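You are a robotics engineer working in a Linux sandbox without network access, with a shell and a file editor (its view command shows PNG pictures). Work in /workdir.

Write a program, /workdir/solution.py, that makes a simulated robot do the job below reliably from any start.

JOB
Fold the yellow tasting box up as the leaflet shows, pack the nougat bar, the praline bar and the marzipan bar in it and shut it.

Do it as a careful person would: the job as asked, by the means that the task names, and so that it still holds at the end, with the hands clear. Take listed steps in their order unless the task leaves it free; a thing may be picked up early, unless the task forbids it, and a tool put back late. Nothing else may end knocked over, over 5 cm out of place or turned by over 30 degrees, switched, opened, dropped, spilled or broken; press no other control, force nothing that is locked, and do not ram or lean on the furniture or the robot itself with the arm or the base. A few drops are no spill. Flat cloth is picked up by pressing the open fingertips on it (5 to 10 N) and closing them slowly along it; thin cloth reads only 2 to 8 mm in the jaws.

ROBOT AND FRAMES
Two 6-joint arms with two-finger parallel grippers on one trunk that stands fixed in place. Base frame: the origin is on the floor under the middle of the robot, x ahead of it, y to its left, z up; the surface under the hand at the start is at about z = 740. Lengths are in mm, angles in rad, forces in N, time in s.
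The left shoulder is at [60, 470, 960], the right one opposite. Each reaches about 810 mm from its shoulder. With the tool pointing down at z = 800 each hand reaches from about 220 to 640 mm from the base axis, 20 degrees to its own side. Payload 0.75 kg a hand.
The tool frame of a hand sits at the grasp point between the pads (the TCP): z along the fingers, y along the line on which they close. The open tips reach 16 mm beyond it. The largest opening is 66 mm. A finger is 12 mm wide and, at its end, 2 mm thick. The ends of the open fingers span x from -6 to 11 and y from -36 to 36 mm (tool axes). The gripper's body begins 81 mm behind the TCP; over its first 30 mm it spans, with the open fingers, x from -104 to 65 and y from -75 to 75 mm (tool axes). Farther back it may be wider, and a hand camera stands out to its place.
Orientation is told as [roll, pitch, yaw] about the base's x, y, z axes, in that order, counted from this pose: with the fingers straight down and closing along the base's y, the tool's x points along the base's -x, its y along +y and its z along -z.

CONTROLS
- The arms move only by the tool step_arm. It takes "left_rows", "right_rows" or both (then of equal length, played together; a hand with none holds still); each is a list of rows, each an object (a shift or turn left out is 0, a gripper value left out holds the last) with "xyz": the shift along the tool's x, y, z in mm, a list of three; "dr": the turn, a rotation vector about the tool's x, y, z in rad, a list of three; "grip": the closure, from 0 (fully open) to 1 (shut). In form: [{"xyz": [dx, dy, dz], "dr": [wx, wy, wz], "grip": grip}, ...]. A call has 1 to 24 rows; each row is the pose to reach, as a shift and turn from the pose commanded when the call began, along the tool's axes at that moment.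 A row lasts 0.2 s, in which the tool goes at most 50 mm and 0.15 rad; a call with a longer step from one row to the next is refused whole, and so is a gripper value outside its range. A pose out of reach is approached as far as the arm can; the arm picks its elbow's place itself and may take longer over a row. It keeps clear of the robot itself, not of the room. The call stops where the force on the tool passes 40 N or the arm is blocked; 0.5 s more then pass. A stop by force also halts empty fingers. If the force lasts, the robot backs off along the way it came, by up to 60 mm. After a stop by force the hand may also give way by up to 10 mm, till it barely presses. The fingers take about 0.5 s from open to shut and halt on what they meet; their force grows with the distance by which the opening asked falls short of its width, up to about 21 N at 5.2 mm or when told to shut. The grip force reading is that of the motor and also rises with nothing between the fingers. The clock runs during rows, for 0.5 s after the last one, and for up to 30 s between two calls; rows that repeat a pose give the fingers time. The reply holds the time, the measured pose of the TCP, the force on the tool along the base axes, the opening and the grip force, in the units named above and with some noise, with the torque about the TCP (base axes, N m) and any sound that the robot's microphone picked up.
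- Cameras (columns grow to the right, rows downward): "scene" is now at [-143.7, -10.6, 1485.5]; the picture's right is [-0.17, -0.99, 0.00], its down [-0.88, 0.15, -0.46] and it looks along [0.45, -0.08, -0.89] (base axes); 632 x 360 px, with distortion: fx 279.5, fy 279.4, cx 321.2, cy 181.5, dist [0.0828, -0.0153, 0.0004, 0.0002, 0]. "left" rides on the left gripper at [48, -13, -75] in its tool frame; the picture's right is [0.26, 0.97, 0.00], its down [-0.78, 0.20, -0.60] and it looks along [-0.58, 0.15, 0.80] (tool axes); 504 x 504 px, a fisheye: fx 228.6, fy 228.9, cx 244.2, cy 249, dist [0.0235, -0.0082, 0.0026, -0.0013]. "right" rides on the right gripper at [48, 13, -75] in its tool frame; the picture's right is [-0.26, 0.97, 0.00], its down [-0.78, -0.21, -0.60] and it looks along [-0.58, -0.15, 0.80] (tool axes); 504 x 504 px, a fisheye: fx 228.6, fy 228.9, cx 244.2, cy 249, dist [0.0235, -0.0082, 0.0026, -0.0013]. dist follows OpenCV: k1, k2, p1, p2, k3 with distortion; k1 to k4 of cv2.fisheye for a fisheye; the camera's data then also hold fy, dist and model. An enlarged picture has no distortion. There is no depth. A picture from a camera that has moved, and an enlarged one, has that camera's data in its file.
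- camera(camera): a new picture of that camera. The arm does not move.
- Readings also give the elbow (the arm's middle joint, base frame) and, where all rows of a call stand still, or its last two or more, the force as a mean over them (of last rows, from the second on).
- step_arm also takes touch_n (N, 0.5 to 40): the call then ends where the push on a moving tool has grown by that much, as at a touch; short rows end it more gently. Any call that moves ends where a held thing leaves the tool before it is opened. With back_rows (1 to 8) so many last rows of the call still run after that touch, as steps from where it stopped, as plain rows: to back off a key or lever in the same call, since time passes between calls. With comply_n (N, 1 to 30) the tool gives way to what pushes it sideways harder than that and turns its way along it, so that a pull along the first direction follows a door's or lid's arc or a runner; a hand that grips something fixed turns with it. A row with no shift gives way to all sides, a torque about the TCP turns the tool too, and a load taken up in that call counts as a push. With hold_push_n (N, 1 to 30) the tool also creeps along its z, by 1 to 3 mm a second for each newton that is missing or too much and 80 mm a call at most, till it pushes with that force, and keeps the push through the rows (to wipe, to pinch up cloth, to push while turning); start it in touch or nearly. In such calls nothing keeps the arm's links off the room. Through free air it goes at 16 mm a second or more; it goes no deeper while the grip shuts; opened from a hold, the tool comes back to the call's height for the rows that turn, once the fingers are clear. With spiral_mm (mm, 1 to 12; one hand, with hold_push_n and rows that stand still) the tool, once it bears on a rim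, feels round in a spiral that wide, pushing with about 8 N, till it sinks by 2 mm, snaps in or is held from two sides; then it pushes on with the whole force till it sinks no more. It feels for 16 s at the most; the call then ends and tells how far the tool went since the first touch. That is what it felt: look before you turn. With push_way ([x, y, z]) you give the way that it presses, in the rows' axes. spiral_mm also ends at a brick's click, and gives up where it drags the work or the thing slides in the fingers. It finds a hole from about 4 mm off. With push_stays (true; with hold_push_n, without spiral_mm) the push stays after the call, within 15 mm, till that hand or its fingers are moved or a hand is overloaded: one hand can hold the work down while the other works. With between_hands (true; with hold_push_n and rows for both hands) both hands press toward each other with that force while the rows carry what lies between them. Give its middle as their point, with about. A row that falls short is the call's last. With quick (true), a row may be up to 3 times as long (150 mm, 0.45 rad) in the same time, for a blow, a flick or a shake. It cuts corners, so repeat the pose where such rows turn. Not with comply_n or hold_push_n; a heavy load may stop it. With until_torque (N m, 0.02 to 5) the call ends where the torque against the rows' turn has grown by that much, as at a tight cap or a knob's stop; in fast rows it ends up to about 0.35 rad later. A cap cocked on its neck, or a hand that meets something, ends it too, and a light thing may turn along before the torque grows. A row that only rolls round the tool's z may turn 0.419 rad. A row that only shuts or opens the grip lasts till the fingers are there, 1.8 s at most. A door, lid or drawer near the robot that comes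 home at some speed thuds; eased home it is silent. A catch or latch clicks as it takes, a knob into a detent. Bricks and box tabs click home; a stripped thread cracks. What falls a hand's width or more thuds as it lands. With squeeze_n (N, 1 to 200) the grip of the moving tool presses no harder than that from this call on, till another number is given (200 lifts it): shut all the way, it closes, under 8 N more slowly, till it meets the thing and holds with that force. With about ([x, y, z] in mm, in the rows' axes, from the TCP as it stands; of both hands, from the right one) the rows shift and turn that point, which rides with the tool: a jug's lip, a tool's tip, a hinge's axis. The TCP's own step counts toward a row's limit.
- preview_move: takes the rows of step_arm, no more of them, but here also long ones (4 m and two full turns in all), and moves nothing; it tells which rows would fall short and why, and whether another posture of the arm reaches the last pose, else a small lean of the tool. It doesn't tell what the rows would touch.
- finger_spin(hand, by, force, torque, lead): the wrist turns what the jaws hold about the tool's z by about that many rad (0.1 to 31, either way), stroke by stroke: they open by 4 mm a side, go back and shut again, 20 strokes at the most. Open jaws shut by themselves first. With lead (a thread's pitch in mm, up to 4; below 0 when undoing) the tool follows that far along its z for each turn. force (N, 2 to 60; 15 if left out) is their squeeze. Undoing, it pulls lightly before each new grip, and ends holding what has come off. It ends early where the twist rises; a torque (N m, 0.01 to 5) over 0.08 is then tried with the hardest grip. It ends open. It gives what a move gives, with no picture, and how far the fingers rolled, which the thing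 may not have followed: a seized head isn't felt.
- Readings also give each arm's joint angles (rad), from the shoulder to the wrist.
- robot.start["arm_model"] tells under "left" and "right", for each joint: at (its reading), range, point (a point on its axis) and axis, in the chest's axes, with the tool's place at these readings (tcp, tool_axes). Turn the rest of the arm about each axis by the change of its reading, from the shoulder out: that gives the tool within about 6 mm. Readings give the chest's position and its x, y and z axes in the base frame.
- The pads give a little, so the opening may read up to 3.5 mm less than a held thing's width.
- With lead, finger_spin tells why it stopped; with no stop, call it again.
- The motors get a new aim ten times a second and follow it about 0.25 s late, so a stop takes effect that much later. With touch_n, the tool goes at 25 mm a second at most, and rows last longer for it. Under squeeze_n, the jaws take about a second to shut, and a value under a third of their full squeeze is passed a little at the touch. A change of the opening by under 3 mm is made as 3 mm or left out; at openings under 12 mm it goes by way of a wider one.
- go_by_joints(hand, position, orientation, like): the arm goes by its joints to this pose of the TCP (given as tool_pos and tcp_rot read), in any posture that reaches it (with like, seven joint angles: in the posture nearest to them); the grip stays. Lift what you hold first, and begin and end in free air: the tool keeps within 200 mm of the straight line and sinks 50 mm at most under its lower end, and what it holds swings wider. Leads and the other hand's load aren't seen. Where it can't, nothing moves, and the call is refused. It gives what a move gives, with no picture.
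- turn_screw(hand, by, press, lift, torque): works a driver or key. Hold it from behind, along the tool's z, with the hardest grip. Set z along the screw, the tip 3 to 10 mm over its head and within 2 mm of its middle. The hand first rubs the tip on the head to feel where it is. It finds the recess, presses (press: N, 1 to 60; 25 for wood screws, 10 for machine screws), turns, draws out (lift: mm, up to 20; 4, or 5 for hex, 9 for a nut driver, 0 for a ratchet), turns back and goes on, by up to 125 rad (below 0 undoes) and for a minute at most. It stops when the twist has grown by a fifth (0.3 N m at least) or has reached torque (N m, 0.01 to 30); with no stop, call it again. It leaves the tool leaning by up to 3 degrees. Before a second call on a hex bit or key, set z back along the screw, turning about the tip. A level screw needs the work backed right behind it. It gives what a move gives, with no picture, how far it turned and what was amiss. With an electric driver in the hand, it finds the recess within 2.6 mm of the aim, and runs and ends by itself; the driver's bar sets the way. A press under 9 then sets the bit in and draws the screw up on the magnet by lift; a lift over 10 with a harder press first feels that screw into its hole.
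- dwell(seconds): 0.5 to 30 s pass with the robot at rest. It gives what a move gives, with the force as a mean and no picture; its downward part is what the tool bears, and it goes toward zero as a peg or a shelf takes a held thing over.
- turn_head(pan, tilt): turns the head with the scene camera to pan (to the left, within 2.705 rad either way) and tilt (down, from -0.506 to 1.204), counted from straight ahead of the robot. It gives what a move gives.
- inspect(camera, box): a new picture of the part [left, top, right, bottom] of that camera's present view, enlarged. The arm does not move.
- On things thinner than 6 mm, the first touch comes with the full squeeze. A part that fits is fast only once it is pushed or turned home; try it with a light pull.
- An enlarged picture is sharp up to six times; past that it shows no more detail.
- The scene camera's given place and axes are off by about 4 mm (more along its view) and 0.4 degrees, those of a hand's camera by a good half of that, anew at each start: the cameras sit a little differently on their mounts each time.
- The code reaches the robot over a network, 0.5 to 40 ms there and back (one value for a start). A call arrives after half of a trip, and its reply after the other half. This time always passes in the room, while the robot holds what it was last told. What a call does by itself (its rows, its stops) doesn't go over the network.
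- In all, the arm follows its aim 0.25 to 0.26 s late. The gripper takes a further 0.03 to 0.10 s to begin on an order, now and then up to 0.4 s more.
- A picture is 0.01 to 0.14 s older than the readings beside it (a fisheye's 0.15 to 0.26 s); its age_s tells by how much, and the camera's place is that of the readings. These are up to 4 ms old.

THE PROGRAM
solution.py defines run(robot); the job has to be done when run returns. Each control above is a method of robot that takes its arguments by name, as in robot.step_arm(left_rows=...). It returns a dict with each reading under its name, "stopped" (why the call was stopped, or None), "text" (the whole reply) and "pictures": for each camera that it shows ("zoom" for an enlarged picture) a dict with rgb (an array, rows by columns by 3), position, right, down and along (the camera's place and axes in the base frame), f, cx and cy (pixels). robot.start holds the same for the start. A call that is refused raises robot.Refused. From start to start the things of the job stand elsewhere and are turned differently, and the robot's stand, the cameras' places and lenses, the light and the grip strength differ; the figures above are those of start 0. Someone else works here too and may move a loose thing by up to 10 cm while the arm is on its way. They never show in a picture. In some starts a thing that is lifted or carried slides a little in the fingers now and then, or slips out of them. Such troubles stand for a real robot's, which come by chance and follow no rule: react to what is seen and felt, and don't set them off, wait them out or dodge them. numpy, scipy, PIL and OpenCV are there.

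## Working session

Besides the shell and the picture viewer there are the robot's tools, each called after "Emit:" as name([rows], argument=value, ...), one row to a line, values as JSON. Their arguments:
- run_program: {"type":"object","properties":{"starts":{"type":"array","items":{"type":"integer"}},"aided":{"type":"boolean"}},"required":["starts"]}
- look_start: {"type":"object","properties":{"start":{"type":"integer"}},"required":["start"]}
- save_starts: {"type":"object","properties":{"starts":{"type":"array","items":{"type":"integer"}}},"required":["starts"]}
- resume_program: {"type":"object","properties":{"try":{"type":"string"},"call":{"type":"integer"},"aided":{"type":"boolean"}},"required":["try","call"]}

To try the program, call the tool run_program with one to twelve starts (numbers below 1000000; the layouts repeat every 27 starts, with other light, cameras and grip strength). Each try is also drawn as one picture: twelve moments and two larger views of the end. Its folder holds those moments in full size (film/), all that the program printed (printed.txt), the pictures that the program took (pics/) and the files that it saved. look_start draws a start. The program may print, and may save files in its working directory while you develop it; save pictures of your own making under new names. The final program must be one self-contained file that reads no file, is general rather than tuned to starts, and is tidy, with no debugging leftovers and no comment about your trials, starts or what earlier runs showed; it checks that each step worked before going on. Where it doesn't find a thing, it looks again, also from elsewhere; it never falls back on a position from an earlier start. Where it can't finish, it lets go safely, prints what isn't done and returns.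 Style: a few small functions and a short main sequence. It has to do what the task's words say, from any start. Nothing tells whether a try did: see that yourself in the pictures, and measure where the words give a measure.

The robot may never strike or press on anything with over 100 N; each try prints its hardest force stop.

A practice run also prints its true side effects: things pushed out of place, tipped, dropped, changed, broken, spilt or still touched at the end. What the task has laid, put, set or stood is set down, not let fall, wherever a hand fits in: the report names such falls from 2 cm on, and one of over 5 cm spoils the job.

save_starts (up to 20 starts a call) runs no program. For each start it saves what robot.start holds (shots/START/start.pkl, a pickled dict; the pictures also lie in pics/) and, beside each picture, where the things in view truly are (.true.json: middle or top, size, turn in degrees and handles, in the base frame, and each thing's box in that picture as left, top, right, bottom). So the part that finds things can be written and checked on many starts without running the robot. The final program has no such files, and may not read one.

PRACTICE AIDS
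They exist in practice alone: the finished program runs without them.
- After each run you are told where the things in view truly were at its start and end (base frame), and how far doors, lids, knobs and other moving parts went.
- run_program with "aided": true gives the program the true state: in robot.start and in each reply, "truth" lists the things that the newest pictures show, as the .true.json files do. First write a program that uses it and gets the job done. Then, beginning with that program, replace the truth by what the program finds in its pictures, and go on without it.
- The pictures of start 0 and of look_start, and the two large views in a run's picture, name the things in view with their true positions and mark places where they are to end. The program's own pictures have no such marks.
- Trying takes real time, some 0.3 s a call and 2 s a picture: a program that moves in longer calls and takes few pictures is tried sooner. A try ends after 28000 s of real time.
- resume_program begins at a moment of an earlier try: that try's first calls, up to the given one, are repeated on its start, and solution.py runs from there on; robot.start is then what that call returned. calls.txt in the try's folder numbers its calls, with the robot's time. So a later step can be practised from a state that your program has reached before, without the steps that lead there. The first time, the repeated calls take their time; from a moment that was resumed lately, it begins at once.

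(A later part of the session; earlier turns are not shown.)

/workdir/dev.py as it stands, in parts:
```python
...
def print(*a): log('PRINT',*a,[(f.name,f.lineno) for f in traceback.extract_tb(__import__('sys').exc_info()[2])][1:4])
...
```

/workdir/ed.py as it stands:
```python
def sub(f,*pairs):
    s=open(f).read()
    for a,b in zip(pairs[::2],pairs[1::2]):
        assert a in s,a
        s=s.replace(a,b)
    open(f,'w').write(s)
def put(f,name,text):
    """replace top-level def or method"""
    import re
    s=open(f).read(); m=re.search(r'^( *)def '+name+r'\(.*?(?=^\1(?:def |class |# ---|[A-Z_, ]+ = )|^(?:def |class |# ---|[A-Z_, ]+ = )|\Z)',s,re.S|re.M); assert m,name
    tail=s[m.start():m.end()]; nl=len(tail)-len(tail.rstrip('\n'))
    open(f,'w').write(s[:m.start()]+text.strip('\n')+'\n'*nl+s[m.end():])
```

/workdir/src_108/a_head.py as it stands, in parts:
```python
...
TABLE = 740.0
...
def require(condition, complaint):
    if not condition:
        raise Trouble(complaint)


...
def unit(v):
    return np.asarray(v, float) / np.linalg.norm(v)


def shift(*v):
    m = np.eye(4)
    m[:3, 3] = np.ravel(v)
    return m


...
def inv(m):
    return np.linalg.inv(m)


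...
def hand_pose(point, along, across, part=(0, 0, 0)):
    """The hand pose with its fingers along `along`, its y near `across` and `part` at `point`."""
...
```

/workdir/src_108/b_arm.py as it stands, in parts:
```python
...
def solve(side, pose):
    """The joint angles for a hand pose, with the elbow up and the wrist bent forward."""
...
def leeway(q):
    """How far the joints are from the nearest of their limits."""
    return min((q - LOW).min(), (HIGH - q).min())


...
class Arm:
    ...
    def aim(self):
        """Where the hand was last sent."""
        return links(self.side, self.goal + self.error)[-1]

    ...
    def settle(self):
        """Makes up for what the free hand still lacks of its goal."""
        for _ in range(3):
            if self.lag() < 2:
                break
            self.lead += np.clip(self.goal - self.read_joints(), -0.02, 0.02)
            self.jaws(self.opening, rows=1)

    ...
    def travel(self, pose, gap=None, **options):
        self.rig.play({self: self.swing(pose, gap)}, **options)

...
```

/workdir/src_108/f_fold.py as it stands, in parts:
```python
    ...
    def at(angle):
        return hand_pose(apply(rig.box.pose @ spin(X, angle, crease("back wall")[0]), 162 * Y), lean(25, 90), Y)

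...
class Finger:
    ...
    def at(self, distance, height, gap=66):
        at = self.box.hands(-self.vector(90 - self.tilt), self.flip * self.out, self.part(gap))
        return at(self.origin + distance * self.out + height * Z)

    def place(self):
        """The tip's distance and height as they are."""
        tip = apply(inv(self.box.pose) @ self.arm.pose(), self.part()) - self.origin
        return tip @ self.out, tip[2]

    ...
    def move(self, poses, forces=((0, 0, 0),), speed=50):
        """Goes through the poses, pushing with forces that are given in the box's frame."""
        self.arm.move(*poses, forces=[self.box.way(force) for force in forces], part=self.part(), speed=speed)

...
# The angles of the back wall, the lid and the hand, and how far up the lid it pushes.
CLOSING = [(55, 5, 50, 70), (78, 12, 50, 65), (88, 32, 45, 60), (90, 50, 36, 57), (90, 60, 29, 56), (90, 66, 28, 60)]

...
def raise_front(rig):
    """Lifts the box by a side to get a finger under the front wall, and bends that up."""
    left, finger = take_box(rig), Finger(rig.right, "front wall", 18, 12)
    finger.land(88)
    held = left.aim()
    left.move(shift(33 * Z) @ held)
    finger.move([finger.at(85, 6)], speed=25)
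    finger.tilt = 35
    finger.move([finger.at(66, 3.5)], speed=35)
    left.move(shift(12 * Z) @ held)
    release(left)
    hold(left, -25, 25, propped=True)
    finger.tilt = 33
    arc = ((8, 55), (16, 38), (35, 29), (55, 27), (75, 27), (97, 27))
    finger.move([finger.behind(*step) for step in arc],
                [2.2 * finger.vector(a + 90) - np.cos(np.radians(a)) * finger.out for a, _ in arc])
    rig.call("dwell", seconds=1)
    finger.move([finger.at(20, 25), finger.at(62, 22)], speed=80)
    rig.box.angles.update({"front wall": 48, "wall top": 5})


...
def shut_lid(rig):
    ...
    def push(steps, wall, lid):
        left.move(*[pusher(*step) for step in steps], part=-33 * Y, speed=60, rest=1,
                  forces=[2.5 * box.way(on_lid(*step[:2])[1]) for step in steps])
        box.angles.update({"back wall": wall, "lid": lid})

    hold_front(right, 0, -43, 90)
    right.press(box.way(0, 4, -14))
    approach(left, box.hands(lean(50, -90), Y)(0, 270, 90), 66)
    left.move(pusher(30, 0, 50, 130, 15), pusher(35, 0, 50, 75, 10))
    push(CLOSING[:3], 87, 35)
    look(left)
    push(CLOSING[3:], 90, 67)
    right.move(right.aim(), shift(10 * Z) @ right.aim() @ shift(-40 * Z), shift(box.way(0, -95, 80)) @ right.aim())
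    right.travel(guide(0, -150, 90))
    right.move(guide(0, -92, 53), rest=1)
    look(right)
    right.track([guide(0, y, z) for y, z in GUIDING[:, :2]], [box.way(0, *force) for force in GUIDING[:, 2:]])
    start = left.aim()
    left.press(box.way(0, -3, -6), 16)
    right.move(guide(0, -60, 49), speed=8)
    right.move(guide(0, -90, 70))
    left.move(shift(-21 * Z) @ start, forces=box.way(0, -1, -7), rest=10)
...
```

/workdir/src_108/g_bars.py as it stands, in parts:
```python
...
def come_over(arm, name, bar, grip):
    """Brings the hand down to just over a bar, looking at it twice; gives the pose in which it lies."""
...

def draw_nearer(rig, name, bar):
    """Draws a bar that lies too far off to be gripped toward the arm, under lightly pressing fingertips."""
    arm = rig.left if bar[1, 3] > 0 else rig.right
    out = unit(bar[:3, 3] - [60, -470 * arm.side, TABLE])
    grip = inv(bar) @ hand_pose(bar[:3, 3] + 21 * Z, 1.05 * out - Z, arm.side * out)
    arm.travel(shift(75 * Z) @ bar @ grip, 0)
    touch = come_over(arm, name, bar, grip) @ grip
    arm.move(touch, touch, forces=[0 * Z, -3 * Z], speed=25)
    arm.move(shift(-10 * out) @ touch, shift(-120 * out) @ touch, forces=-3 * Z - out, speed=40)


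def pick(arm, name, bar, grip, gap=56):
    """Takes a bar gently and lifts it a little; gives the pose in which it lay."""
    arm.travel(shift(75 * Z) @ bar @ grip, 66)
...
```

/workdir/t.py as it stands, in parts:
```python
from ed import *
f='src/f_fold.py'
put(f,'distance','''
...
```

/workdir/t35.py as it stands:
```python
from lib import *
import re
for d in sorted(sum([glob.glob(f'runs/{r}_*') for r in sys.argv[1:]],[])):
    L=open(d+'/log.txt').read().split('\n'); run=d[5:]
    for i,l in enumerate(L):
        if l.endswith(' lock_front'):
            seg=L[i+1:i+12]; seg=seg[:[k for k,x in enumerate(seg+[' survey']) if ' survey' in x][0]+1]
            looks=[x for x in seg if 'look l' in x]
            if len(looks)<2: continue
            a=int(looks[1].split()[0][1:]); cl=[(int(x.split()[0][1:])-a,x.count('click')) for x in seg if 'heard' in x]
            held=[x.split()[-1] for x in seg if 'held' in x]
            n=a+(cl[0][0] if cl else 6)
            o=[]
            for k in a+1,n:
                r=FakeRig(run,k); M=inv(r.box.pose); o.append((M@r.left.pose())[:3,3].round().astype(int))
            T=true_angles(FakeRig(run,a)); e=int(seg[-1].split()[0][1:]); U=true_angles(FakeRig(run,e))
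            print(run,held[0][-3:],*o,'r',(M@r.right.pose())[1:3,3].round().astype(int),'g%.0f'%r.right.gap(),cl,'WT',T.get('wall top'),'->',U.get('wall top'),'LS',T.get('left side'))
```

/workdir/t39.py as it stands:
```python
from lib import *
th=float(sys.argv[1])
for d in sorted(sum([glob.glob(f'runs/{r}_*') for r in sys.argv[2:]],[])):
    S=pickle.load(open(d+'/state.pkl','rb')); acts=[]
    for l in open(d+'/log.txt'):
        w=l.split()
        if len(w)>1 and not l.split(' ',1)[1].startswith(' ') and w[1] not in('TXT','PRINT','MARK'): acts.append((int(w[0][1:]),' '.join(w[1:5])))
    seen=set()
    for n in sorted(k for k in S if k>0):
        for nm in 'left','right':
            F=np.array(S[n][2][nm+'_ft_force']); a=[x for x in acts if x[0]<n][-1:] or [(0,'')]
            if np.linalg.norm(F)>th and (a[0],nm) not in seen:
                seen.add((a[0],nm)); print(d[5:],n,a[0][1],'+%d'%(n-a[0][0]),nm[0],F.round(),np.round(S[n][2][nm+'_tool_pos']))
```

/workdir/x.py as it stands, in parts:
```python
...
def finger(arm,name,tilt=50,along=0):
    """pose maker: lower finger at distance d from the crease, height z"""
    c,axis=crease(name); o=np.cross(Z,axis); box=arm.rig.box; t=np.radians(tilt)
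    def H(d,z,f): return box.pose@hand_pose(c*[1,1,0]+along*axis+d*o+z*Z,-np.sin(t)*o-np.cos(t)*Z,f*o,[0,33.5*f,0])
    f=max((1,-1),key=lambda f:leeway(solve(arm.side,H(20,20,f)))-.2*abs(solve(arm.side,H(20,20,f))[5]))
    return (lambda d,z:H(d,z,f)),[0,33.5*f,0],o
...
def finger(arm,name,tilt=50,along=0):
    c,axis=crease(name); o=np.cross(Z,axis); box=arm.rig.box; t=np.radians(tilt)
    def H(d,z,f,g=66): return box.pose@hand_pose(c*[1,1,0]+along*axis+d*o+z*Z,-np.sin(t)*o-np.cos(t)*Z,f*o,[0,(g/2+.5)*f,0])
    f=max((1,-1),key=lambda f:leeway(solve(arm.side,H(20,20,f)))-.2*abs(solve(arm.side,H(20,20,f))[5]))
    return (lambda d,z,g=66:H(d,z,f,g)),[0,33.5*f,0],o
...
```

```bash
cd /workdir && cat > p.py <<'E'
from ed import *
put('src/g_bars.py','draw_nearer','''
def draw_nearer(rig, name, bar):
    """Draws a bar that lies too far off to be gripped toward the arm, under lightly pressing fingertips."""
    arm = rig.left if bar[1, 3] > 0 else rig.right
    reach = bar[:3, 3] - [60, -470 * arm.side, TABLE]
    out, slant = unit(reach), np.exp((np.linalg.norm(reach) - 705) / 150)
    grips = [inv(bar) @ hand_pose(bar[:3, 3] + 21 * Z - way * out, slant * np.exp(-way / 150) * out - Z, arm.side * out)
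             for way in range(0, 91, 10)]
    arm.travel(shift(75 * Z) @ bar @ grips[0], 0)
    poses = come_over(arm, name, bar, grips[0]) @ grips
    arm.move(poses[0], poses[0], forces=[0 * Z, -3 * Z], speed=25)
    arm.move(*poses[1:], forces=-3 * Z - out, speed=40)
''')
sub('src/f_fold.py','''    finger.move([finger.at(85, 6)], speed=25)
    finger.tilt = 35
    finger.move([finger.at(66, 3.5)], speed=35)
''','''    finger.move([finger.at(85, 9)], speed=25)
    finger.tilt = 35
    finger.move([finger.at(66, 5)], speed=35)
    rig.right.settle()
    require(finger.place()[0] < 74, "the finger has not got under the front wall")
''',
'''    push(CLOSING[3:], 90, 67)
    right.move(right.aim(), shift(10 * Z) @ right.aim() @ shift(-40 * Z), shift(box.way(0, -95, 80)) @ right.aim())
''','''    push(CLOSING[3:5], 90, 60)
    right.move(right.aim(), shift(10 * Z) @ right.aim() @ shift(-40 * Z), shift(box.way(0, -95, 80)) @ right.aim())
    push(CLOSING[5:], 90, 67)
''','(90, 50, 36, 57), (90, 60, 29, 56), (90, 66, 28, 60)]','(90, 50, 36, 57), (90, 58, 30, 56), (90, 66, 28, 60)]')
E
python3 p.py; cat > t40.py <<'E'
from lib import *
for p in (643,-95),(660,-20),(690,-100),(700,0),(720,-200),(620,-60),(560,-200):
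    b=np.array([*p,TABLE]); r=np.hypot(p[0]-60,p[1]+470); out=unit(b-[60,-470,TABLE])
    print(p,round(r),[round(float(leeway(solve(1,hand_pose(b-d*out+(21+h)*Z,np.exp((r-d-705)/150)*out-Z,out)))),2) for d,h in ((0,75),(0,30),(0,0),(30,0),(60,0),(90,0),(90,70))])
E
python3 t40.py
```

```text
(643, -95) 693 [0.29, 0.22, 0.16, 0.23, 0.3, 0.36, 0.49]
(660, -20) 750 [0.11, 0.02, -0.04, 0.07, 0.16, 0.24, 0.37]
(690, -100) 731 [0.18, 0.1, 0.04, 0.13, 0.21, 0.28, 0.41]
(700, 0) 794 [-0.22, -0.29, -0.34, -0.12, 0.02, 0.12, 0.26]
(720, -200) 713 [0.24, 0.16, 0.1, 0.18, 0.26, 0.32, 0.45]
(620, -60) 694 [0.29, 0.21, 0.15, 0.23, 0.3, 0.36, 0.48]
(560, -200) 568 [0.56, 0.48, 0.43, 0.46, 0.47, 0.47, 0.65]
```

```bash
cd /workdir && cat > p.py <<'E'
from ed import *
sub('src/f_fold.py','''    finger.move([finger.at(85, 9)], speed=25)
''','''    finger.move([finger.at(85, 9)], speed=25)
    rig.right.settle()
''','''speed=35)
    rig.right.settle()
''','''speed=35)
''')
E
python3 p.py
./mk.sh; timeout 550 python3 mock.py 2>&1 | tail -5
```

```text
#520 MARK after 8 shut t 761.200000000001 real 28
```

Emit:
run_program(starts=[58,61,62,67,81,84,86,88,89,91,92,94], aided=true)

```text
start 58: the program ran to its end; ended at 908 s after 565 calls; force stops 0; side effects: none; picture: runs/109_start58/film.png
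truly, at the start (base frame, mm): yellow tasting box middle [478.0, -55.0, 741.0], turned 7.0 degrees; nougat bar middle [370.0, -277.0, 750.0], turned 1.0 degrees; yellow tasting box inside top [478.0, -53.0, 743.0], turned 7.0 degrees; praline bar middle [570.0, -272.0, 750.0], turned -176.0 degrees; marzipan bar middle [487.0, 314.0, 750.0], turned -165.0 degrees; yellow tasting box left lid wing middle [369.0, 91.0, 741.0], turned to 0.0 degrees (shut 90.0, open 0.0); yellow tasting box left back ear middle [369.0, 12.0, 741.0], turned to 0.0 degrees (shut 90.0, open 0.0); yellow tasting box lid middle [459.0, 99.0, 741.0], turned to -0.0 degrees (shut 90.0, open 0.0); yellow tasting box inner wall middle [493.0, -178.0, 741.0], turned to 0.0 degrees (shut 90.0, open 0.0); yellow tasting box lid flap middle [450.0, 169.0, 741.0], turned to 0.0 degrees (shut 90.0, open 0.0); yellow tasting box back wall middle [468.0, 25.0, 741.0], turned to -0.0 degrees (shut 90.0, open 0.0); yellow tasting box left front ear middle [389.0, -147.0, 741.0], turned to 0.0 degrees (shut 90.0, open 0.0); yellow tasting box wall top middle [490.0, -156.0, 741.0], turned to -0.0 degrees (shut 90.0, open 0.0); yellow tasting box left side middle [378.0, -67.0, 741.0], turned to 0.0 degrees (shut 90.0, open 0.0); yellow tasting box front wall middle [488.0, -135.0, 741.0], turned to -0.0 degrees (shut 90.0, open 0.0); yellow tasting box right lid wing middle [548.0, 113.0, 741.0], turned to 0.0 degrees (shut 90.0, open 0.0)
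truly, at the end (base frame, mm): yellow tasting box middle [376.0, -55.0, 741.0], turned 0.0 degrees; yellow tasting box inside top [376.0, -53.0, 743.0], turned 0.0 degrees; yellow tasting box wall top middle [375.0, -114.0, 779.0], turned to 81.6 degrees (shut 90.0, open 0.0); yellow tasting box front wall middle [375.0, -117.0, 760.0], turned to 89.2 degrees (shut 90.0, open 0.0); yellow tasting box inner wall middle [375.0, -110.0, 761.0], turned to 97.2 degrees (shut 90.0, open 0.0); yellow tasting box lid flap middle [376.0, -105.0, 764.0], turned to 84.8 degrees (shut 90.0, open 0.0); yellow tasting box left side middle [294.0, -55.0, 760.0], turned to 88.9 degrees (shut 90.0, open 0.0); yellow tasting box left lid wing middle [299.0, -49.0, 765.0], turned to 91.7 degrees (shut 90.0, open 0.0); yellow tasting box lid middle [376.0, -47.0, 778.0], turned to 94.1 degrees (shut 90.0, open 0.0); yellow tasting box right lid wing middle [452.0, -50.0, 765.0], turned to 93.2 degrees (shut 90.0, open 0.0); yellow tasting box right side middle [458.0, -56.0, 760.0], turned to 88.9 degrees (shut 90.0, open 0.0)
truly, parts that move: yellow tasting box left lid wing turns from 90 (shut) to 0 (open) degrees: 0 at the start, -0.1 to 157.6 on the way, 91.7 at the end; yellow tasting box left back ear turns from 90 (shut) to 0 (open) degrees: 0 at the start, -1.2 to 150.3 on the way, 89.6 at the end; yellow tasting box lid turns from 90 (shut) to 0 (open) degrees: -0 at the start, -0.5 to 94.1 on the way, 94.1 at the end; yellow tasting box inner wall turns from 90 (shut) to 0 (open) degrees: 0 at the start, 0 to 125.2 on the way, 97.2 at the end; yellow tasting box lid flap turns from 90 (shut) to 0 (open) degrees: 0 at the start, 0 to 114.7 on the way, 84.8 at the end; yellow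 tasting box back wall turns from 90 (shut) to 0 (open) degrees: -0 at the start, -1.2 to 90.7 on the way, 86 at the end; yellow tasting box left front ear turns from 90 (shut) to 0 (open) degrees: 0 at the start, -1.2 to 149.1 on the way, 89.4 at the end; yellow tasting box wall top turns from 90 (shut) to 0 (open) degrees: -0 at the start, -0 to 83.5 on the way, 81.6 at the end

start 61: the program ran to its end; ended at 1073 s after 680 calls; force stops 1, the hardest at 41 N; side effects: none; picture: runs/109_start61/film.png
truly, at the start (base frame, mm): yellow tasting box middle [479.0, 103.0, 741.0], turned 15.0 degrees; nougat bar middle [546.0, -268.0, 750.0], turned -113.0 degrees; yellow tasting box inside top [478.0, 105.0, 743.0], turned 15.0 degrees; praline bar middle [638.0, -196.0, 750.0], turned 121.0 degrees; marzipan bar middle [323.0, -6.0, 750.0], turned 88.0 degrees; yellow tasting box left back ear middle [361.0, 153.0, 741.0], turned to 0.0 degrees (shut 90.0, open 0.0); yellow tasting box left lid wing middle [350.0, 231.0, 741.0], turned to 0.0 degrees (shut 90.0, open 0.0); yellow tasting box left side middle [382.0, 77.0, 741.0], turned to 0.0 degrees (shut 90.0, open 0.0); yellow tasting box back wall middle [457.0, 180.0, 741.0], turned to -0.0 degrees (shut 90.0, open 0.0); yellow tasting box lid middle [437.0, 253.0, 741.0], turned to -0.0 degrees (shut 90.0, open 0.0); yellow tasting box left front ear middle [404.0, -1.0, 741.0], turned to 0.0 degrees (shut 90.0, open 0.0); yellow tasting box lid flap middle [419.0, 321.0, 741.0], turned to 0.0 degrees (shut 90.0, open 0.0); yellow tasting box front wall middle [500.0, 26.0, 741.0], turned to -0.0 degrees (shut 90.0, open 0.0); yellow tasting box wall top middle [506.0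, 5.0, 741.0], turned to -0.0 degrees (shut 90.0, open 0.0); yellow tasting box right back ear middle [554.0, 206.0, 741.0], turned to 0.0 degrees (shut 90.0, open 0.0); yellow tasting box right lid wing middle [524.0, 279.0, 741.0], turned to 0.0 degrees (shut 90.0, open 0.0)
truly, at the end (base frame, mm): yellow tasting box middle [381.0, -51.0, 741.0], turned -1.0 degrees; nougat bar middle [428.0, -57.0, 753.0], turned 0.0 degrees; yellow tasting box inside top [381.0, -49.0, 743.0], turned -1.0 degrees; praline bar middle [383.0, -53.0, 753.0], turned 179.0 degrees; marzipan bar middle [336.0, -45.0, 753.0], turned 178.0 degrees; yellow tasting box wall top middle [380.0, -109.0, 779.0], turned to 88.7 degrees (shut 90.0, open 0.0); yellow tasting box front wall middle [380.0, -113.0, 760.0], turned to 89.2 degrees (shut 90.0, open 0.0); yellow tasting box inner wall middle [380.0, -105.0, 760.0], turned to 90.2 degrees (shut 90.0, open 0.0); yellow tasting box lid flap middle [382.0, -6.0, 890.0], turned to 29.4 degrees (shut 90.0, open 0.0); yellow tasting box lid middle [383.0, 19.0, 826.0], turned to 52.8 degrees (shut 90.0, open 0.0); yellow tasting box left lid wing middle [307.0, 6.0, 824.0], turned to 95.2 degrees (shut 90.0, open 0.0); yellow tasting box left side middle [300.0, -49.0, 760.0], turned to 88.9 degrees (shut 90.0, open 0.0); class paper cup middle [303.0, 783.0, 788.0], turned -45.0 degrees
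truly, parts that move: yellow tasting box left back ear turns from 90 (shut) to 0 (open) degrees: 0 at the start, -13.2 to 146.2 on the way, 85.7 at the end; yellow tasting box left lid wing turns from 90 (shut) to 0 (open) degrees: 0 at the start, 0 to 164.1 on the way, 95.2 at the end; yellow tasting box left side turns from 90 (shut) to 0 (open) degrees: 0 at the start, -0.1 to 140.5 on the way, 88.9 at the end; yellow tasting box back wall turns from 90 (shut) to 0 (open) degrees: -0 at the start, -0.6 to 90.7 on the way, 52.4 at the end; yellow tasting box lid turns from 90 (shut) to 0 (open) degrees: -0 at the start, -0.1 to 91.2 on the way, 52.8 at the end; yellow tasting box left front ear turns from 90 (shut) to 0 (open) degrees: 0 at the start, -13.2 to 150 on the way, 89.4 at the end; yellow tasting box lid flap turns from 90 (shut) to 0 (open) degrees: 0 at the start, 0 to 96.5 on the way, 29.4 at the end; yellow tasting box front wall turns from 90 (shut) to 0 (open) degrees: -0 at the start, -0.1 to 90.8 on the way, 89.2 at the end

start 62: the program ran to its end; ended at 961 s after 598 calls; force stops 0; side effects: none; picture: runs/109_start62/film.png
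truly, at the start (base frame, mm): yellow tasting box middle [484.0, 77.0, 741.0], turned -33.0 degrees; nougat bar middle [575.0, -227.0, 750.0], turned -35.0 degrees; yellow tasting box inside top [485.0, 78.0, 743.0], turned -33.0 degrees; praline bar middle [377.0, -240.0, 750.0], turned -175.0 degrees; marzipan bar middle [394.0, 271.0, 750.0], turned 78.0 degrees; yellow tasting box left side middle [400.0, 132.0, 741.0], turned to 0.0 degrees (shut 90.0, open 0.0); yellow tasting box left front ear middle [356.0, 64.0, 741.0], turned to 0.0 degrees (shut 90.0, open 0.0); yellow tasting box left back ear middle [444.0, 198.0, 741.0], turned to 0.0 degrees (shut 90.0, open 0.0); yellow tasting box inner wall middle [417.0, -27.0, 741.0], turned to 0.0 degrees (shut 90.0, open 0.0); yellow tasting box front wall middle [440.0, 10.0, 741.0], turned to -0.0 degrees (shut 90.0, open 0.0); yellow tasting box wall top middle [428.0, -9.0, 741.0], turned to -0.0 degrees (shut 90.0, open 0.0); yellow tasting box left lid wing middle [495.0, 258.0, 741.0], turned to 0.0 degrees (shut 90.0, open 0.0); yellow tasting box back wall middle [528.0, 144.0, 741.0], turned to -0.0 degrees (shut 90.0, open 0.0); yellow tasting box right front ear middle [524.0, -45.0, 741.0], turned to -0.0 degrees (shut 90.0, open 0.0); yellow tasting box lid middle [569.0, 207.0, 741.0], turned to -0.0 degrees (shut 90.0, open 0.0); yellow tasting box right side middle [568.0, 22.0, 741.0], turned to 0.0 degrees (shut 90.0, open 0.0)
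truly, at the end (base frame, mm): yellow tasting box middle [374.0, -58.0, 741.0], turned 0.0 degrees; yellow tasting box inside top [374.0, -56.0, 743.0], turned 0.0 degrees; yellow tasting box wall top middle [374.0, -116.0, 779.0], turned to 83.7 degrees (shut 90.0, open 0.0); yellow tasting box front wall middle [374.0, -119.0, 760.0], turned to 89.2 degrees (shut 90.0, open 0.0); yellow tasting box inner wall middle [374.0, -112.0, 761.0], turned to 95.2 degrees (shut 90.0, open 0.0); yellow tasting box lid flap middle [374.0, -108.0, 758.0], turned to 82.2 degrees (shut 90.0, open 0.0); yellow tasting box left side middle [293.0, -58.0, 760.0], turned to 89.9 degrees (shut 90.0, open 0.0); yellow tasting box left lid wing middle [298.0, -52.0, 762.0], turned to 95.3 degrees (shut 90.0, open 0.0); yellow tasting box lid middle [374.0, -50.0, 775.0], turned to 96.9 degrees (shut 90.0, open 0.0); yellow tasting box right side middle [456.0, -57.0, 760.0], turned to 89.9 degrees (shut 90.0, open 0.0); yellow tasting box right lid wing middle [451.0, -52.0, 762.0], turned to 90.7 degrees (shut 90.0, open 0.0)
truly, parts that move: yellow tasting box left side turns from 90 (shut) to 0 (open) degrees: 0 at the start, -0.1 to 145.6 on the way, 89.9 at the end; yellow tasting box left front ear turns from 90 (shut) to 0 (open) degrees: 0 at the start, -27.3 to 150.6 on the way, 89.5 at the end; yellow tasting box left back ear turns from 90 (shut) to 0 (open) degrees: 0 at the start, -27.3 to 147.2 on the way, 89.7 at the end; yellow tasting box inner wall turns from 90 (shut) to 0 (open) degrees: 0 at the start, 0 to 125.4 on the way, 95.2 at the end; yellow tasting box front wall turns from 90 (shut) to 0 (open) degrees: -0 at the start, -0 to 90.7 on the way, 89.2 at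 the end; yellow tasting box wall top turns from 90 (shut) to 0 (open) degrees: -0 at the start, -0 to 84.7 on the way, 83.7 at the end; yellow tasting box left lid wing turns from 90 (shut) to 0 (open) degrees: 0 at the start, -0.1 to 165 on the way, 95.3 at the end; yellow tasting box back wall turns from 90 (shut) to 0 (open) degrees: -0 at the start, -0.1 to 90.8 on the way, 86.4 at the end

start 67: the program ran to its end; ended at 280 s after 201 calls; force stops 1, the hardest at 40 N; side effects: none; picture: runs/109_start67/film.png
truly, at the start (base frame, mm): yellow tasting box middle [424.0, -48.0, 741.0], turned 165.0 degrees; nougat bar middle [388.0, -400.0, 750.0], turned -141.0 degrees; yellow tasting box inside top [423.0, -50.0, 743.0], turned 165.0 degrees; praline bar middle [542.0, -318.0, 750.0], turned -65.0 degrees; marzipan bar middle [591.0, 279.0, 750.0], turned -104.0 degrees; yellow tasting box right front ear middle [348.0, 55.0, 741.0], turned to -0.0 degrees (shut 90.0, open 0.0); yellow tasting box lid middle [384.0, -199.0, 741.0], turned to -0.0 degrees (shut 90.0, open 0.0); yellow tasting box lid flap middle [366.0, -267.0, 741.0], turned to 0.0 degrees (shut 90.0, open 0.0); yellow tasting box right side middle [327.0, -23.0, 741.0], turned to 0.0 degrees (shut 90.0, open 0.0); yellow tasting box right lid wing middle [296.0, -178.0, 741.0], turned to 0.0 degrees (shut 90.0, open 0.0); yellow tasting box back wall middle [403.0, -126.0, 741.0], turned to -0.0 degrees (shut 90.0, open 0.0); yellow tasting box left lid wing middle [471.0, -224.0, 741.0], turned to 0.0 degrees (shut 90.0, open 0.0); yellow tasting box right back ear middle [307.0, -100.0, 741.0], turned to 0.0 degrees (shut 90.0, open 0.0); yellow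 tasting box front wall middle [444.0, 29.0, 741.0], turned to -0.0 degrees (shut 90.0, open 0.0); yellow tasting box wall top middle [450.0, 50.0, 741.0], turned to -0.0 degrees (shut 90.0, open 0.0); yellow tasting box inner wall middle [455.0, 71.0, 741.0], turned to 0.0 degrees (shut 90.0, open 0.0)
truly, at the end (base frame, mm): yellow tasting box middle [372.0, 5.0, 742.0], turned -90.0 degrees; nougat bar middle [388.0, -400.0, 750.0], turned -141.0 degrees; yellow tasting box inside top [373.0, 5.0, 743.0], turned -90.0 degrees; praline bar middle [542.0, -318.0, 750.0], turned -65.0 degrees; marzipan bar middle [591.0, 279.0, 750.0], turned -104.0 degrees; yellow tasting box left front ear middle [291.0, 104.0, 746.0], turned to 0.5 degrees (shut 90.0, open 0.0); yellow tasting box left side middle [372.0, 105.0, 746.0], turned to 13.4 degrees (shut 90.0, open 0.0); yellow tasting box right front ear middle [291.0, -80.0, 760.0], turned to -1.2 degrees (shut 90.0, open 0.0); yellow tasting box right side middle [372.0, -80.0, 760.0], turned to 80.4 degrees (shut 90.0, open 0.0); yellow tasting box left back ear middle [451.0, 104.0, 746.0], turned to 0.6 degrees (shut 90.0, open 0.0); yellow tasting box right back ear middle [451.0, -80.0, 760.0], turned to -1.3 degrees (shut 90.0, open 0.0)
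truly, parts that move: yellow tasting box right front ear turns from 90 (shut) to 0 (open) degrees: -0 at the start, -2.3 to 0.6 on the way, -1.2 at the end; yellow tasting box lid turns from 90 (shut) to 0 (open) degrees: -0 at the start, -0.1 to 0.6 on the way, 0.4 at the end; yellow tasting box lid flap turns from 90 (shut) to 0 (open) degrees: 0 at the start, 0 to 0.1 on the way, 0.1 at the end; yellow tasting box right side turns from 90 (shut) to 0 (open) degrees: 0 at the start, -0.1 to 135.5 on the way, 80.4 at the end; yellow tasting box right lid wing turns from 90 (shut) to 0 (open) degrees: 0 at the start, 0 to 0.1 on the way, 0 at the end; yellow tasting box back wall turns from 90 (shut) to 0 (open) degrees: -0 at the start, -0.2 to 7.3 on the way, -0.1 at the end; yellow tasting box left lid wing turns from 90 (shut) to 0 (open) degrees: 0 at the start, 0 to 4.5 on the way, 1.4 at the end; yellow tasting box right back ear turns from 90 (shut) to 0 (open) degrees: 0 at the start, -2.3 to 0 on the way, -1.3 at the end

start 81: the program ran to its end; ended at 847 s after 523 calls; force stops 0; side effects: none; picture: runs/109_start81/film.png
truly, at the start (base frame, mm): yellow tasting box middle [451.0, 51.0, 741.0], turned -165.0 degrees; nougat bar middle [348.0, -268.0, 750.0], turned -109.0 degrees; yellow tasting box inside top [451.0, 49.0, 743.0], turned -165.0 degrees; praline bar middle [462.0, -299.0, 750.0], turned -160.0 degrees; marzipan bar middle [493.0, 418.0, 750.0], turned -143.0 degrees; yellow tasting box right front ear middle [333.0, 102.0, 741.0], turned to -0.0 degrees (shut 90.0, open 0.0); yellow tasting box inner wall middle [418.0, 170.0, 741.0], turned to 0.0 degrees (shut 90.0, open 0.0); yellow tasting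 box wall top middle [424.0, 149.0, 741.0], turned to -0.0 degrees (shut 90.0, open 0.0); yellow tasting box front wall middle [429.0, 128.0, 741.0], turned to -0.0 degrees (shut 90.0, open 0.0); yellow tasting box right side middle [354.0, 24.0, 741.0], turned to 0.0 degrees (shut 90.0, open 0.0); yellow tasting box right back ear middle [375.0, -52.0, 741.0], turned to 0.0 degrees (shut 90.0, open 0.0); yellow tasting box right lid wing middle [405.0, -125.0, 741.0], turned to 0.0 degrees (shut 90.0, open 0.0); yellow tasting box left front ear middle [526.0, 155.0, 741.0], turned to 0.0 degrees (shut 90.0, open 0.0); yellow tasting box back wall middle [472.0, -27.0, 741.0], turned to -0.0 degrees (shut 90.0, open 0.0); yellow tasting box left side middle [547.0, 77.0, 741.0], turned to 0.0 degrees (shut 90.0, open 0.0); yellow tasting box lid middle [492.0, -99.0, 741.0], turned to -0.0 degrees (shut 90.0, open 0.0)
truly, at the end (base frame, mm): yellow tasting box middle [383.0, -59.0, 741.0], turned -1.0 degrees; yellow tasting box inside top [383.0, -57.0, 743.0], turned -1.0 degrees; yellow tasting box wall top middle [382.0, -118.0, 779.0], turned to 84.1 degrees (shut 90.0, open 0.0); yellow tasting box front wall middle [382.0, -121.0, 760.0], turned to 89.2 degrees (shut 90.0, open 0.0); yellow tasting box inner wall middle [382.0, -114.0, 761.0], turned to 94.8 degrees (shut 90.0, open 0.0); yellow tasting box lid flap middle [382.0, -109.0, 761.0], turned to 83.6 degrees (shut 90.0, open 0.0); yellow tasting box left side middle [301.0, -58.0, 760.0], turned to 89.4 degrees (shut 90.0, open 0.0); yellow tasting box left lid wing middle [307.0, -53.0, 763.0], turned to 93.2 degrees (shut 90.0, open 0.0); yellow tasting box lid middle [383.0, -52.0, 777.0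], turned to 95.5 degrees (shut 90.0, open 0.0); yellow tasting box right side middle [465.0, -60.0, 760.0], turned to 89.4 degrees (shut 90.0, open 0.0)
truly, parts that move: yellow tasting box right front ear turns from 90 (shut) to 0 (open) degrees: -0 at the start, -7.2 to 150.6 on the way, 89.5 at the end; yellow tasting box inner wall turns from 90 (shut) to 0 (open) degrees: 0 at the start, 0 to 125.6 on the way, 94.8 at the end; yellow tasting box wall top turns from 90 (shut) to 0 (open) degrees: -0 at the start, -0 to 86 on the way, 84.1 at the end; yellow tasting box front wall turns from 90 (shut) to 0 (open) degrees: -0 at the start, -0.1 to 91.3 on the way, 89.2 at the end; yellow tasting box right side turns from 90 (shut) to 0 (open) degrees: 0 at the start, -0.1 to 137.6 on the way, 89.4 at the end; yellow tasting box right back ear turns from 90 (shut) to 0 (open) degrees: 0 at the start, -7.1 to 150.2 on the way, 89.6 at the end; yellow tasting box right lid wing turns from 90 (shut) to 0 (open) degrees: 0 at the start, 0 to 157.3 on the way, 91.5 at the end; yellow tasting box left front ear turns from 90 (shut) to 0 (open) degrees: 0 at the start, -11.9 to 146.4 on the way, 89.4 at the end

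start 84: the program ran to its end; ended at 866 s after 547 calls; force stops 0; side effects: none; picture: runs/109_start84/film.png
truly, at the start (base frame, mm): yellow tasting box middle [481.0, -64.0, 741.0], turned 8.0 degrees; nougat bar middle [436.0, -302.0, 750.0], turned -175.0 degrees; yellow tasting box inside top [481.0, -62.0, 743.0], turned 8.0 degrees; praline bar middle [579.0, -334.0, 750.0], turned 95.0 degrees; marzipan bar middle [396.0, 315.0, 750.0], turned -136.0 degrees; yellow tasting box left front ear middle [394.0, -158.0, 741.0], turned to 0.0 degrees (shut 90.0, open 0.0); yellow tasting box inner wall middle [499.0, -186.0, 741.0], turned to 0.0 degrees (shut 90.0, open 0.0); yellow tasting box wall top middle [496.0, -165.0, 741.0], turned to -0.0 degrees (shut 90.0, open 0.0); yellow tasting box front wall middle [493.0, -143.0, 741.0], turned to -0.0 degrees (shut 90.0, open 0.0); yellow tasting box left side middle [382.0, -78.0, 741.0], turned to 0.0 degrees (shut 90.0, open 0.0); yellow tasting box left lid wing middle [369.0, 80.0, 741.0], turned to 0.0 degrees (shut 90.0, open 0.0); yellow tasting box right front ear middle [591.0, -129.0, 741.0], turned to 0.0 degrees (shut 90.0, open 0.0); yellow tasting box left back ear middle [371.0, 1.0, 741.0], turned to 0.0 degrees (shut 90.0, open 0.0); yellow tasting box lid middle [459.0, 90.0, 741.0], turned to -0.0 degrees (shut 90.0, open 0.0); yellow tasting box back wall middle [470.0, 16.0, 741.0], turned to -0.0 degrees (shut 90.0, open 0.0); yellow tasting box lid flap middle [449.0, 160.0, 741.0], turned to 0.0 degrees (shut 90.0, open 0.0)
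truly, at the end (base frame, mm): yellow tasting box middle [378.0, -57.0, 741.0], turned 0.0 degrees; yellow tasting box inside top [378.0, -55.0, 743.0], turned 0.0 degrees; yellow tasting box wall top middle [378.0, -115.0, 779.0], turned to 85.7 degrees (shut 90.0, open 0.0); yellow tasting box front wall middle [378.0, -119.0, 760.0], turned to 89.2 degrees (shut 90.0, open 0.0); yellow tasting box inner wall middle [378.0, -111.0, 761.0], turned to 93.2 degrees (shut 90.0, open 0.0); yellow tasting box lid flap middle [378.0, -107.0, 758.0], turned to 82.3 degrees (shut 90.0, open 0.0); yellow tasting box left side middle [296.0, -57.0, 760.0], turned to 89.8 degrees (shut 90.0, open 0.0); yellow tasting box left lid wing middle [301.0, -51.0, 762.0], turned to 92.7 degrees (shut 90.0, open 0.0); yellow tasting box lid middle [378.0, -49.0, 775.0], turned to 96.8 degrees (shut 90.0, open 0.0); yellow tasting box right side middle [459.0, -57.0, 760.0], turned to 89.8 degrees (shut 90.0, open 0.0)
truly, parts that move: yellow tasting box left front ear turns from 90 (shut) to 0 (open) degrees: 0 at the start, -8.3 to 152.8 on the way, 89.5 at the end; yellow tasting box inner wall turns from 90 (shut) to 0 (open) degrees: 0 at the start, 0 to 125.4 on the way, 93.2 at the end; yellow tasting box wall top turns from 90 (shut) to 0 (open) degrees: -0 at the start, -0 to 87.5 on the way, 85.7 at the end; yellow tasting box front wall turns from 90 (shut) to 0 (open) degrees: -0 at the start, -0.1 to 90.8 on the way, 89.2 at the end; yellow tasting box left side turns from 90 (shut) to 0 (open) degrees: 0 at the start, 0 to 138.1 on the way, 89.8 at the end; yellow tasting box left lid wing turns from 90 (shut) to 0 (open) degrees: 0 at the start, -0.1 to 160.4 on the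 way, 92.7 at the end; yellow tasting box right front ear turns from 90 (shut) to 0 (open) degrees: 0 at the start, -12.2 to 149.1 on the way, 89.5 at the end; yellow tasting box left back ear turns from 90 (shut) to 0 (open) degrees: 0 at the start, -8.3 to 149 on the way, 89.7 at the end

start 86: the program ran to its end; ended at 933 s after 566 calls; force stops 0; side effects: none; picture: runs/109_start86/film.png
truly, at the start (base frame, mm): yellow tasting box middle [354.0, -98.0, 741.0], turned 24.0 degrees; nougat bar middle [424.0, -410.0, 750.0], turned -77.0 degrees; yellow tasting box inside top [354.0, -97.0, 743.0], turned 24.0 degrees; praline bar middle [564.0, -250.0, 750.0], turned 142.0 degrees; marzipan bar middle [345.0, 330.0, 750.0], turned -23.0 degrees; yellow tasting box right lid wing middle [372.0, 83.0, 741.0], turned to 0.0 degrees (shut 90.0, open 0.0); yellow tasting box lid middle [291.0, 43.0, 741.0], turned to -0.0 degrees (shut 90.0, open 0.0); yellow tasting box right back ear middle [413.0, 15.0, 741.0], turned to 0.0 degrees (shut 90.0, open 0.0); yellow tasting box back wall middle [321.0, -25.0, 741.0], turned to -0.0 degrees (shut 90.0, open 0.0); yellow tasting box lid flap middle [262.0, 108.0, 741.0], turned to 0.0 degrees (shut 90.0, open 0.0); yellow tasting box left lid wing middle [207.0, 9.0, 741.0], turned to 0.0 degrees (shut 90.0, open 0.0); yellow tasting box right side middle [446.0, -57.0, 741.0], turned to 0.0 degrees (shut 90.0, open 0.0); yellow tasting box left back ear middle [231.0, -67.0, 741.0], turned to 0.0 degrees (shut 90.0, open 0.0); yellow tasting box inner wall middle [405.0, -211.0, 741.0], turned to 0.0 degrees (shut 90.0, open 0.0); yellow tasting box wall top middle [396.0, -192.0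, 741.0], turned to -0.0 degrees (shut 90.0, open 0.0); yellow tasting box left front ear middle [296.0, -213.0, 741.0], turned to 0.0 degrees (shut 90.0, open 0.0)
truly, at the end (base frame, mm): yellow tasting box middle [383.0, -57.0, 741.0], turned 1.0 degrees; yellow tasting box inside top [383.0, -56.0, 743.0], turned 1.0 degrees; yellow tasting box wall top middle [384.0, -116.0, 779.0], turned to 85.6 degrees (shut 90.0, open 0.0); yellow tasting box front wall middle [384.0, -119.0, 760.0], turned to 89.1 degrees (shut 90.0, open 0.0); yellow tasting box inner wall middle [384.0, -112.0, 761.0], turned to 93.2 degrees (shut 90.0, open 0.0); yellow tasting box lid flap middle [384.0, -107.0, 765.0], turned to 84.9 degrees (shut 90.0, open 0.0); yellow tasting box left side middle [301.0, -59.0, 760.0], turned to 88.9 degrees (shut 90.0, open 0.0); yellow tasting box left lid wing middle [306.0, -54.0, 765.0], turned to 92.2 degrees (shut 90.0, open 0.0); yellow tasting box lid middle [383.0, -50.0, 779.0], turned to 93.9 degrees (shut 90.0, open 0.0)
truly, parts that move: yellow tasting box right lid wing turns from 90 (shut) to 0 (open) degrees: 0 at the start, 0 to 163.3 on the way, 94.1 at the end; yellow tasting box lid turns from 90 (shut) to 0 (open) degrees: -0 at the start, -0 to 93.9 on the way, 93.9 at the end; yellow tasting box right back ear turns from 90 (shut) to 0 (open) degrees: 0 at the start, -14.1 to 149.5 on the way, 89.2 at the end; yellow tasting box back wall turns from 90 (shut) to 0 (open) degrees: -0 at the start, -0.4 to 90.7 on the way, 85.9 at the end; yellow tasting box lid flap turns from 90 (shut) to 0 (open) degrees: 0 at the start, 0 to 105.5 on the way, 84.9 at the end; yellow tasting box left lid wing turns from 90 (shut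) to 0 (open) degrees: 0 at the start, 0 to 158.8 on the way, 92.2 at the end; yellow tasting box right side turns from 90 (shut) to 0 (open) degrees: 0 at the start, -0.1 to 140.8 on the way, 88.9 at the end; yellow tasting box left back ear turns from 90 (shut) to 0 (open) degrees: 0 at the start, -6 to 148.7 on the way, 89.2 at the end

start 88: the program ran to its end; ended at 916 s after 571 calls; force stops 0; side effects: none; picture: runs/109_start88/film.png
truly, at the start (base frame, mm): yellow tasting box middle [479.0, 103.0, 741.0], turned 15.0 degrees; nougat bar middle [546.0, -268.0, 750.0], turned -113.0 degrees; yellow tasting box inside top [478.0, 105.0, 743.0], turned 15.0 degrees; praline bar middle [638.0, -196.0, 750.0], turned 121.0 degrees; marzipan bar middle [323.0, -6.0, 750.0], turned 88.0 degrees; yellow tasting box left front ear middle [404.0, -1.0, 741.0], turned to 0.0 degrees (shut 90.0, open 0.0); yellow tasting box inner wall middle [511.0, -16.0, 741.0], turned to 0.0 degrees (shut 90.0, open 0.0); yellow tasting box left back ear middle [361.0, 153.0, 741.0], turned to 0.0 degrees (shut 90.0, open 0.0); yellow tasting box left side middle [382.0, 77.0, 741.0], turned to 0.0 degrees (shut 90.0, open 0.0); yellow tasting box wall top middle [506.0, 5.0, 741.0], turned to -0.0 degrees (shut 90.0, open 0.0); yellow tasting box front wall middle [500.0, 26.0, 741.0], turned to -0.0 degrees (shut 90.0, open 0.0); yellow tasting box left lid wing middle [349.0, 231.0, 741.0], turned to 0.0 degrees (shut 90.0, open 0.0); yellow tasting box back wall middle [457.0, 181.0, 741.0], turned to -0.0 degrees (shut 90.0, open 0.0); yellow tasting box lid middle [437.0, 253.0, 741.0], turned to -0.0 degrees (shut 90.0, open 0.0); yellow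 tasting box right front ear middle [596.0, 52.0, 741.0], turned to -0.0 degrees (shut 90.0, open 0.0); yellow tasting box lid flap middle [419.0, 321.0, 741.0], turned to 0.0 degrees (shut 90.0, open 0.0)
truly, at the end (base frame, mm): yellow tasting box middle [381.0, -55.0, 741.0], turned 1.0 degrees; yellow tasting box inside top [381.0, -53.0, 743.0], turned 1.0 degrees; yellow tasting box wall top middle [382.0, -114.0, 779.0], turned to 82.5 degrees (shut 90.0, open 0.0); yellow tasting box front wall middle [382.0, -117.0, 760.0], turned to 89.2 degrees (shut 90.0, open 0.0); yellow tasting box inner wall middle [382.0, -110.0, 761.0], turned to 96.3 degrees (shut 90.0, open 0.0); yellow tasting box lid flap middle [382.0, -105.0, 758.0], turned to 82.8 degrees (shut 90.0, open 0.0); yellow tasting box left side middle [299.0, -57.0, 760.0], turned to 89.7 degrees (shut 90.0, open 0.0); yellow tasting box left lid wing middle [303.0, -51.0, 762.0], turned to 87.1 degrees (shut 90.0, open 0.0); yellow tasting box lid middle [380.0, -48.0, 775.0], turned to 96.5 degrees (shut 90.0, open 0.0); class paper cup middle [302.0, 784.0, 788.0], turned -45.0 degrees
truly, parts that move: yellow tasting box left front ear turns from 90 (shut) to 0 (open) degrees: 0 at the start, -7.6 to 151.1 on the way, 89.5 at the end; yellow tasting box inner wall turns from 90 (shut) to 0 (open) degrees: 0 at the start, 0 to 125.1 on the way, 96.3 at the end; yellow tasting box left back ear turns from 90 (shut) to 0 (open) degrees: 0 at the start, -7.6 to 147.5 on the way, 89.2 at the end; yellow tasting box left side turns from 90 (shut) to 0 (open) degrees: 0 at the start, -0.2 to 137.8 on the way, 89.7 at the end; yellow tasting box wall top turns from 90 (shut) to 0 (open) degrees: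 -0 at the start, -0 to 85.5 on the way, 82.5 at the end; yellow tasting box front wall turns from 90 (shut) to 0 (open) degrees: -0 at the start, -0.2 to 90.8 on the way, 89.2 at the end; yellow tasting box left lid wing turns from 90 (shut) to 0 (open) degrees: 0 at the start, -0.1 to 149.3 on the way, 87.1 at the end; yellow tasting box back wall turns from 90 (shut) to 0 (open) degrees: -0 at the start, -0.2 to 90.7 on the way, 86.8 at the end

start 89: the program ran to its end; ended at 974 s after 628 calls; force stops 0; side effects: none; picture: runs/109_start89/film.png
truly, at the start (base frame, mm): yellow tasting box middle [484.0, 77.0, 741.0], turned -33.0 degrees; nougat bar middle [575.0, -227.0, 750.0], turned -35.0 degrees; yellow tasting box inside top [485.0, 78.0, 743.0], turned -33.0 degrees; praline bar middle [377.0, -240.0, 750.0], turned -175.0 degrees; marzipan bar middle [394.0, 271.0, 750.0], turned 78.0 degrees; yellow tasting box inner wall middle [417.0, -27.0, 741.0], turned to 0.0 degrees (shut 90.0, open 0.0); yellow tasting box left front ear middle [356.0, 64.0, 741.0], turned to 0.0 degrees (shut 90.0, open 0.0); yellow tasting box left side middle [400.0, 132.0, 741.0], turned to 0.0 degrees (shut 90.0, open 0.0); yellow tasting box wall top middle [428.0, -9.0, 741.0], turned to -0.0 degrees (shut 90.0, open 0.0); yellow tasting box left back ear middle [444.0, 198.0, 741.0], turned to 0.0 degrees (shut 90.0, open 0.0); yellow tasting box right front ear middle [524.0, -45.0, 741.0], turned to -0.0 degrees (shut 90.0, open 0.0); yellow tasting box front wall middle [440.0, 10.0, 741.0], turned to -0.0 degrees (shut 90.0, open 0.0); yellow tasting box back wall middle [528.0, 144.0, 741.0], turned to -0.0 degrees (shut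 90.0, open 0.0); yellow tasting box left lid wing middle [495.0, 258.0, 741.0], turned to 0.0 degrees (shut 90.0, open 0.0); yellow tasting box right side middle [568.0, 22.0, 741.0], turned to 0.0 degrees (shut 90.0, open 0.0); yellow tasting box lid middle [569.0, 207.0, 741.0], turned to -0.0 degrees (shut 90.0, open 0.0)
truly, at the end (base frame, mm): yellow tasting box middle [385.0, -62.0, 741.0], turned 1.0 degrees; yellow tasting box inside top [385.0, -60.0, 743.0], turned 1.0 degrees; yellow tasting box wall top middle [385.0, -120.0, 779.0], turned to 79.8 degrees (shut 90.0, open 0.0); yellow tasting box front wall middle [386.0, -124.0, 760.0], turned to 89.3 degrees (shut 90.0, open 0.0); yellow tasting box inner wall middle [385.0, -117.0, 762.0], turned to 98.9 degrees (shut 90.0, open 0.0); yellow tasting box lid flap middle [385.0, -112.0, 758.0], turned to 82.3 degrees (shut 90.0, open 0.0); yellow tasting box left side middle [303.0, -63.0, 760.0], turned to 89.9 degrees (shut 90.0, open 0.0); yellow tasting box left lid wing middle [308.0, -57.0, 762.0], turned to 92.5 degrees (shut 90.0, open 0.0); yellow tasting box lid middle [385.0, -54.0, 775.0], turned to 96.9 degrees (shut 90.0, open 0.0); yellow tasting box right side middle [466.0, -61.0, 760.0], turned to 89.9 degrees (shut 90.0, open 0.0)
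truly, parts that move: yellow tasting box inner wall turns from 90 (shut) to 0 (open) degrees: 0 at the start, 0 to 125.8 on the way, 98.9 at the end; yellow tasting box left front ear turns from 90 (shut) to 0 (open) degrees: 0 at the start, -24.2 to 146.9 on the way, 89.5 at the end; yellow tasting box left side turns from 90 (shut) to 0 (open) degrees: 0 at the start, -0.1 to 144.3 on the way, 89.9 at the end; yellow tasting box wall top turns from 90 (shut) to 0 (open) degrees: -0 at the start, -0.2 to 83.5 on the way, 79.8 at the end; yellow tasting box left back ear turns from 90 (shut) to 0 (open) degrees: 0 at the start, -24.2 to 149.3 on the way, 90.1 at the end; yellow tasting box right front ear turns from 90 (shut) to 0 (open) degrees: -0 at the start, -6.9 to 150.2 on the way, 89.5 at the end; yellow tasting box front wall turns from 90 (shut) to 0 (open) degrees: -0 at the start, -0.9 to 90.8 on the way, 89.3 at the end; yellow tasting box back wall turns from 90 (shut) to 0 (open) degrees: -0 at the start, -0.1 to 90.7 on the way, 86.4 at the end

start 91: the program ran to its end; ended at 892 s after 552 calls; force stops 0; side effects: none; picture: runs/109_start91/film.png
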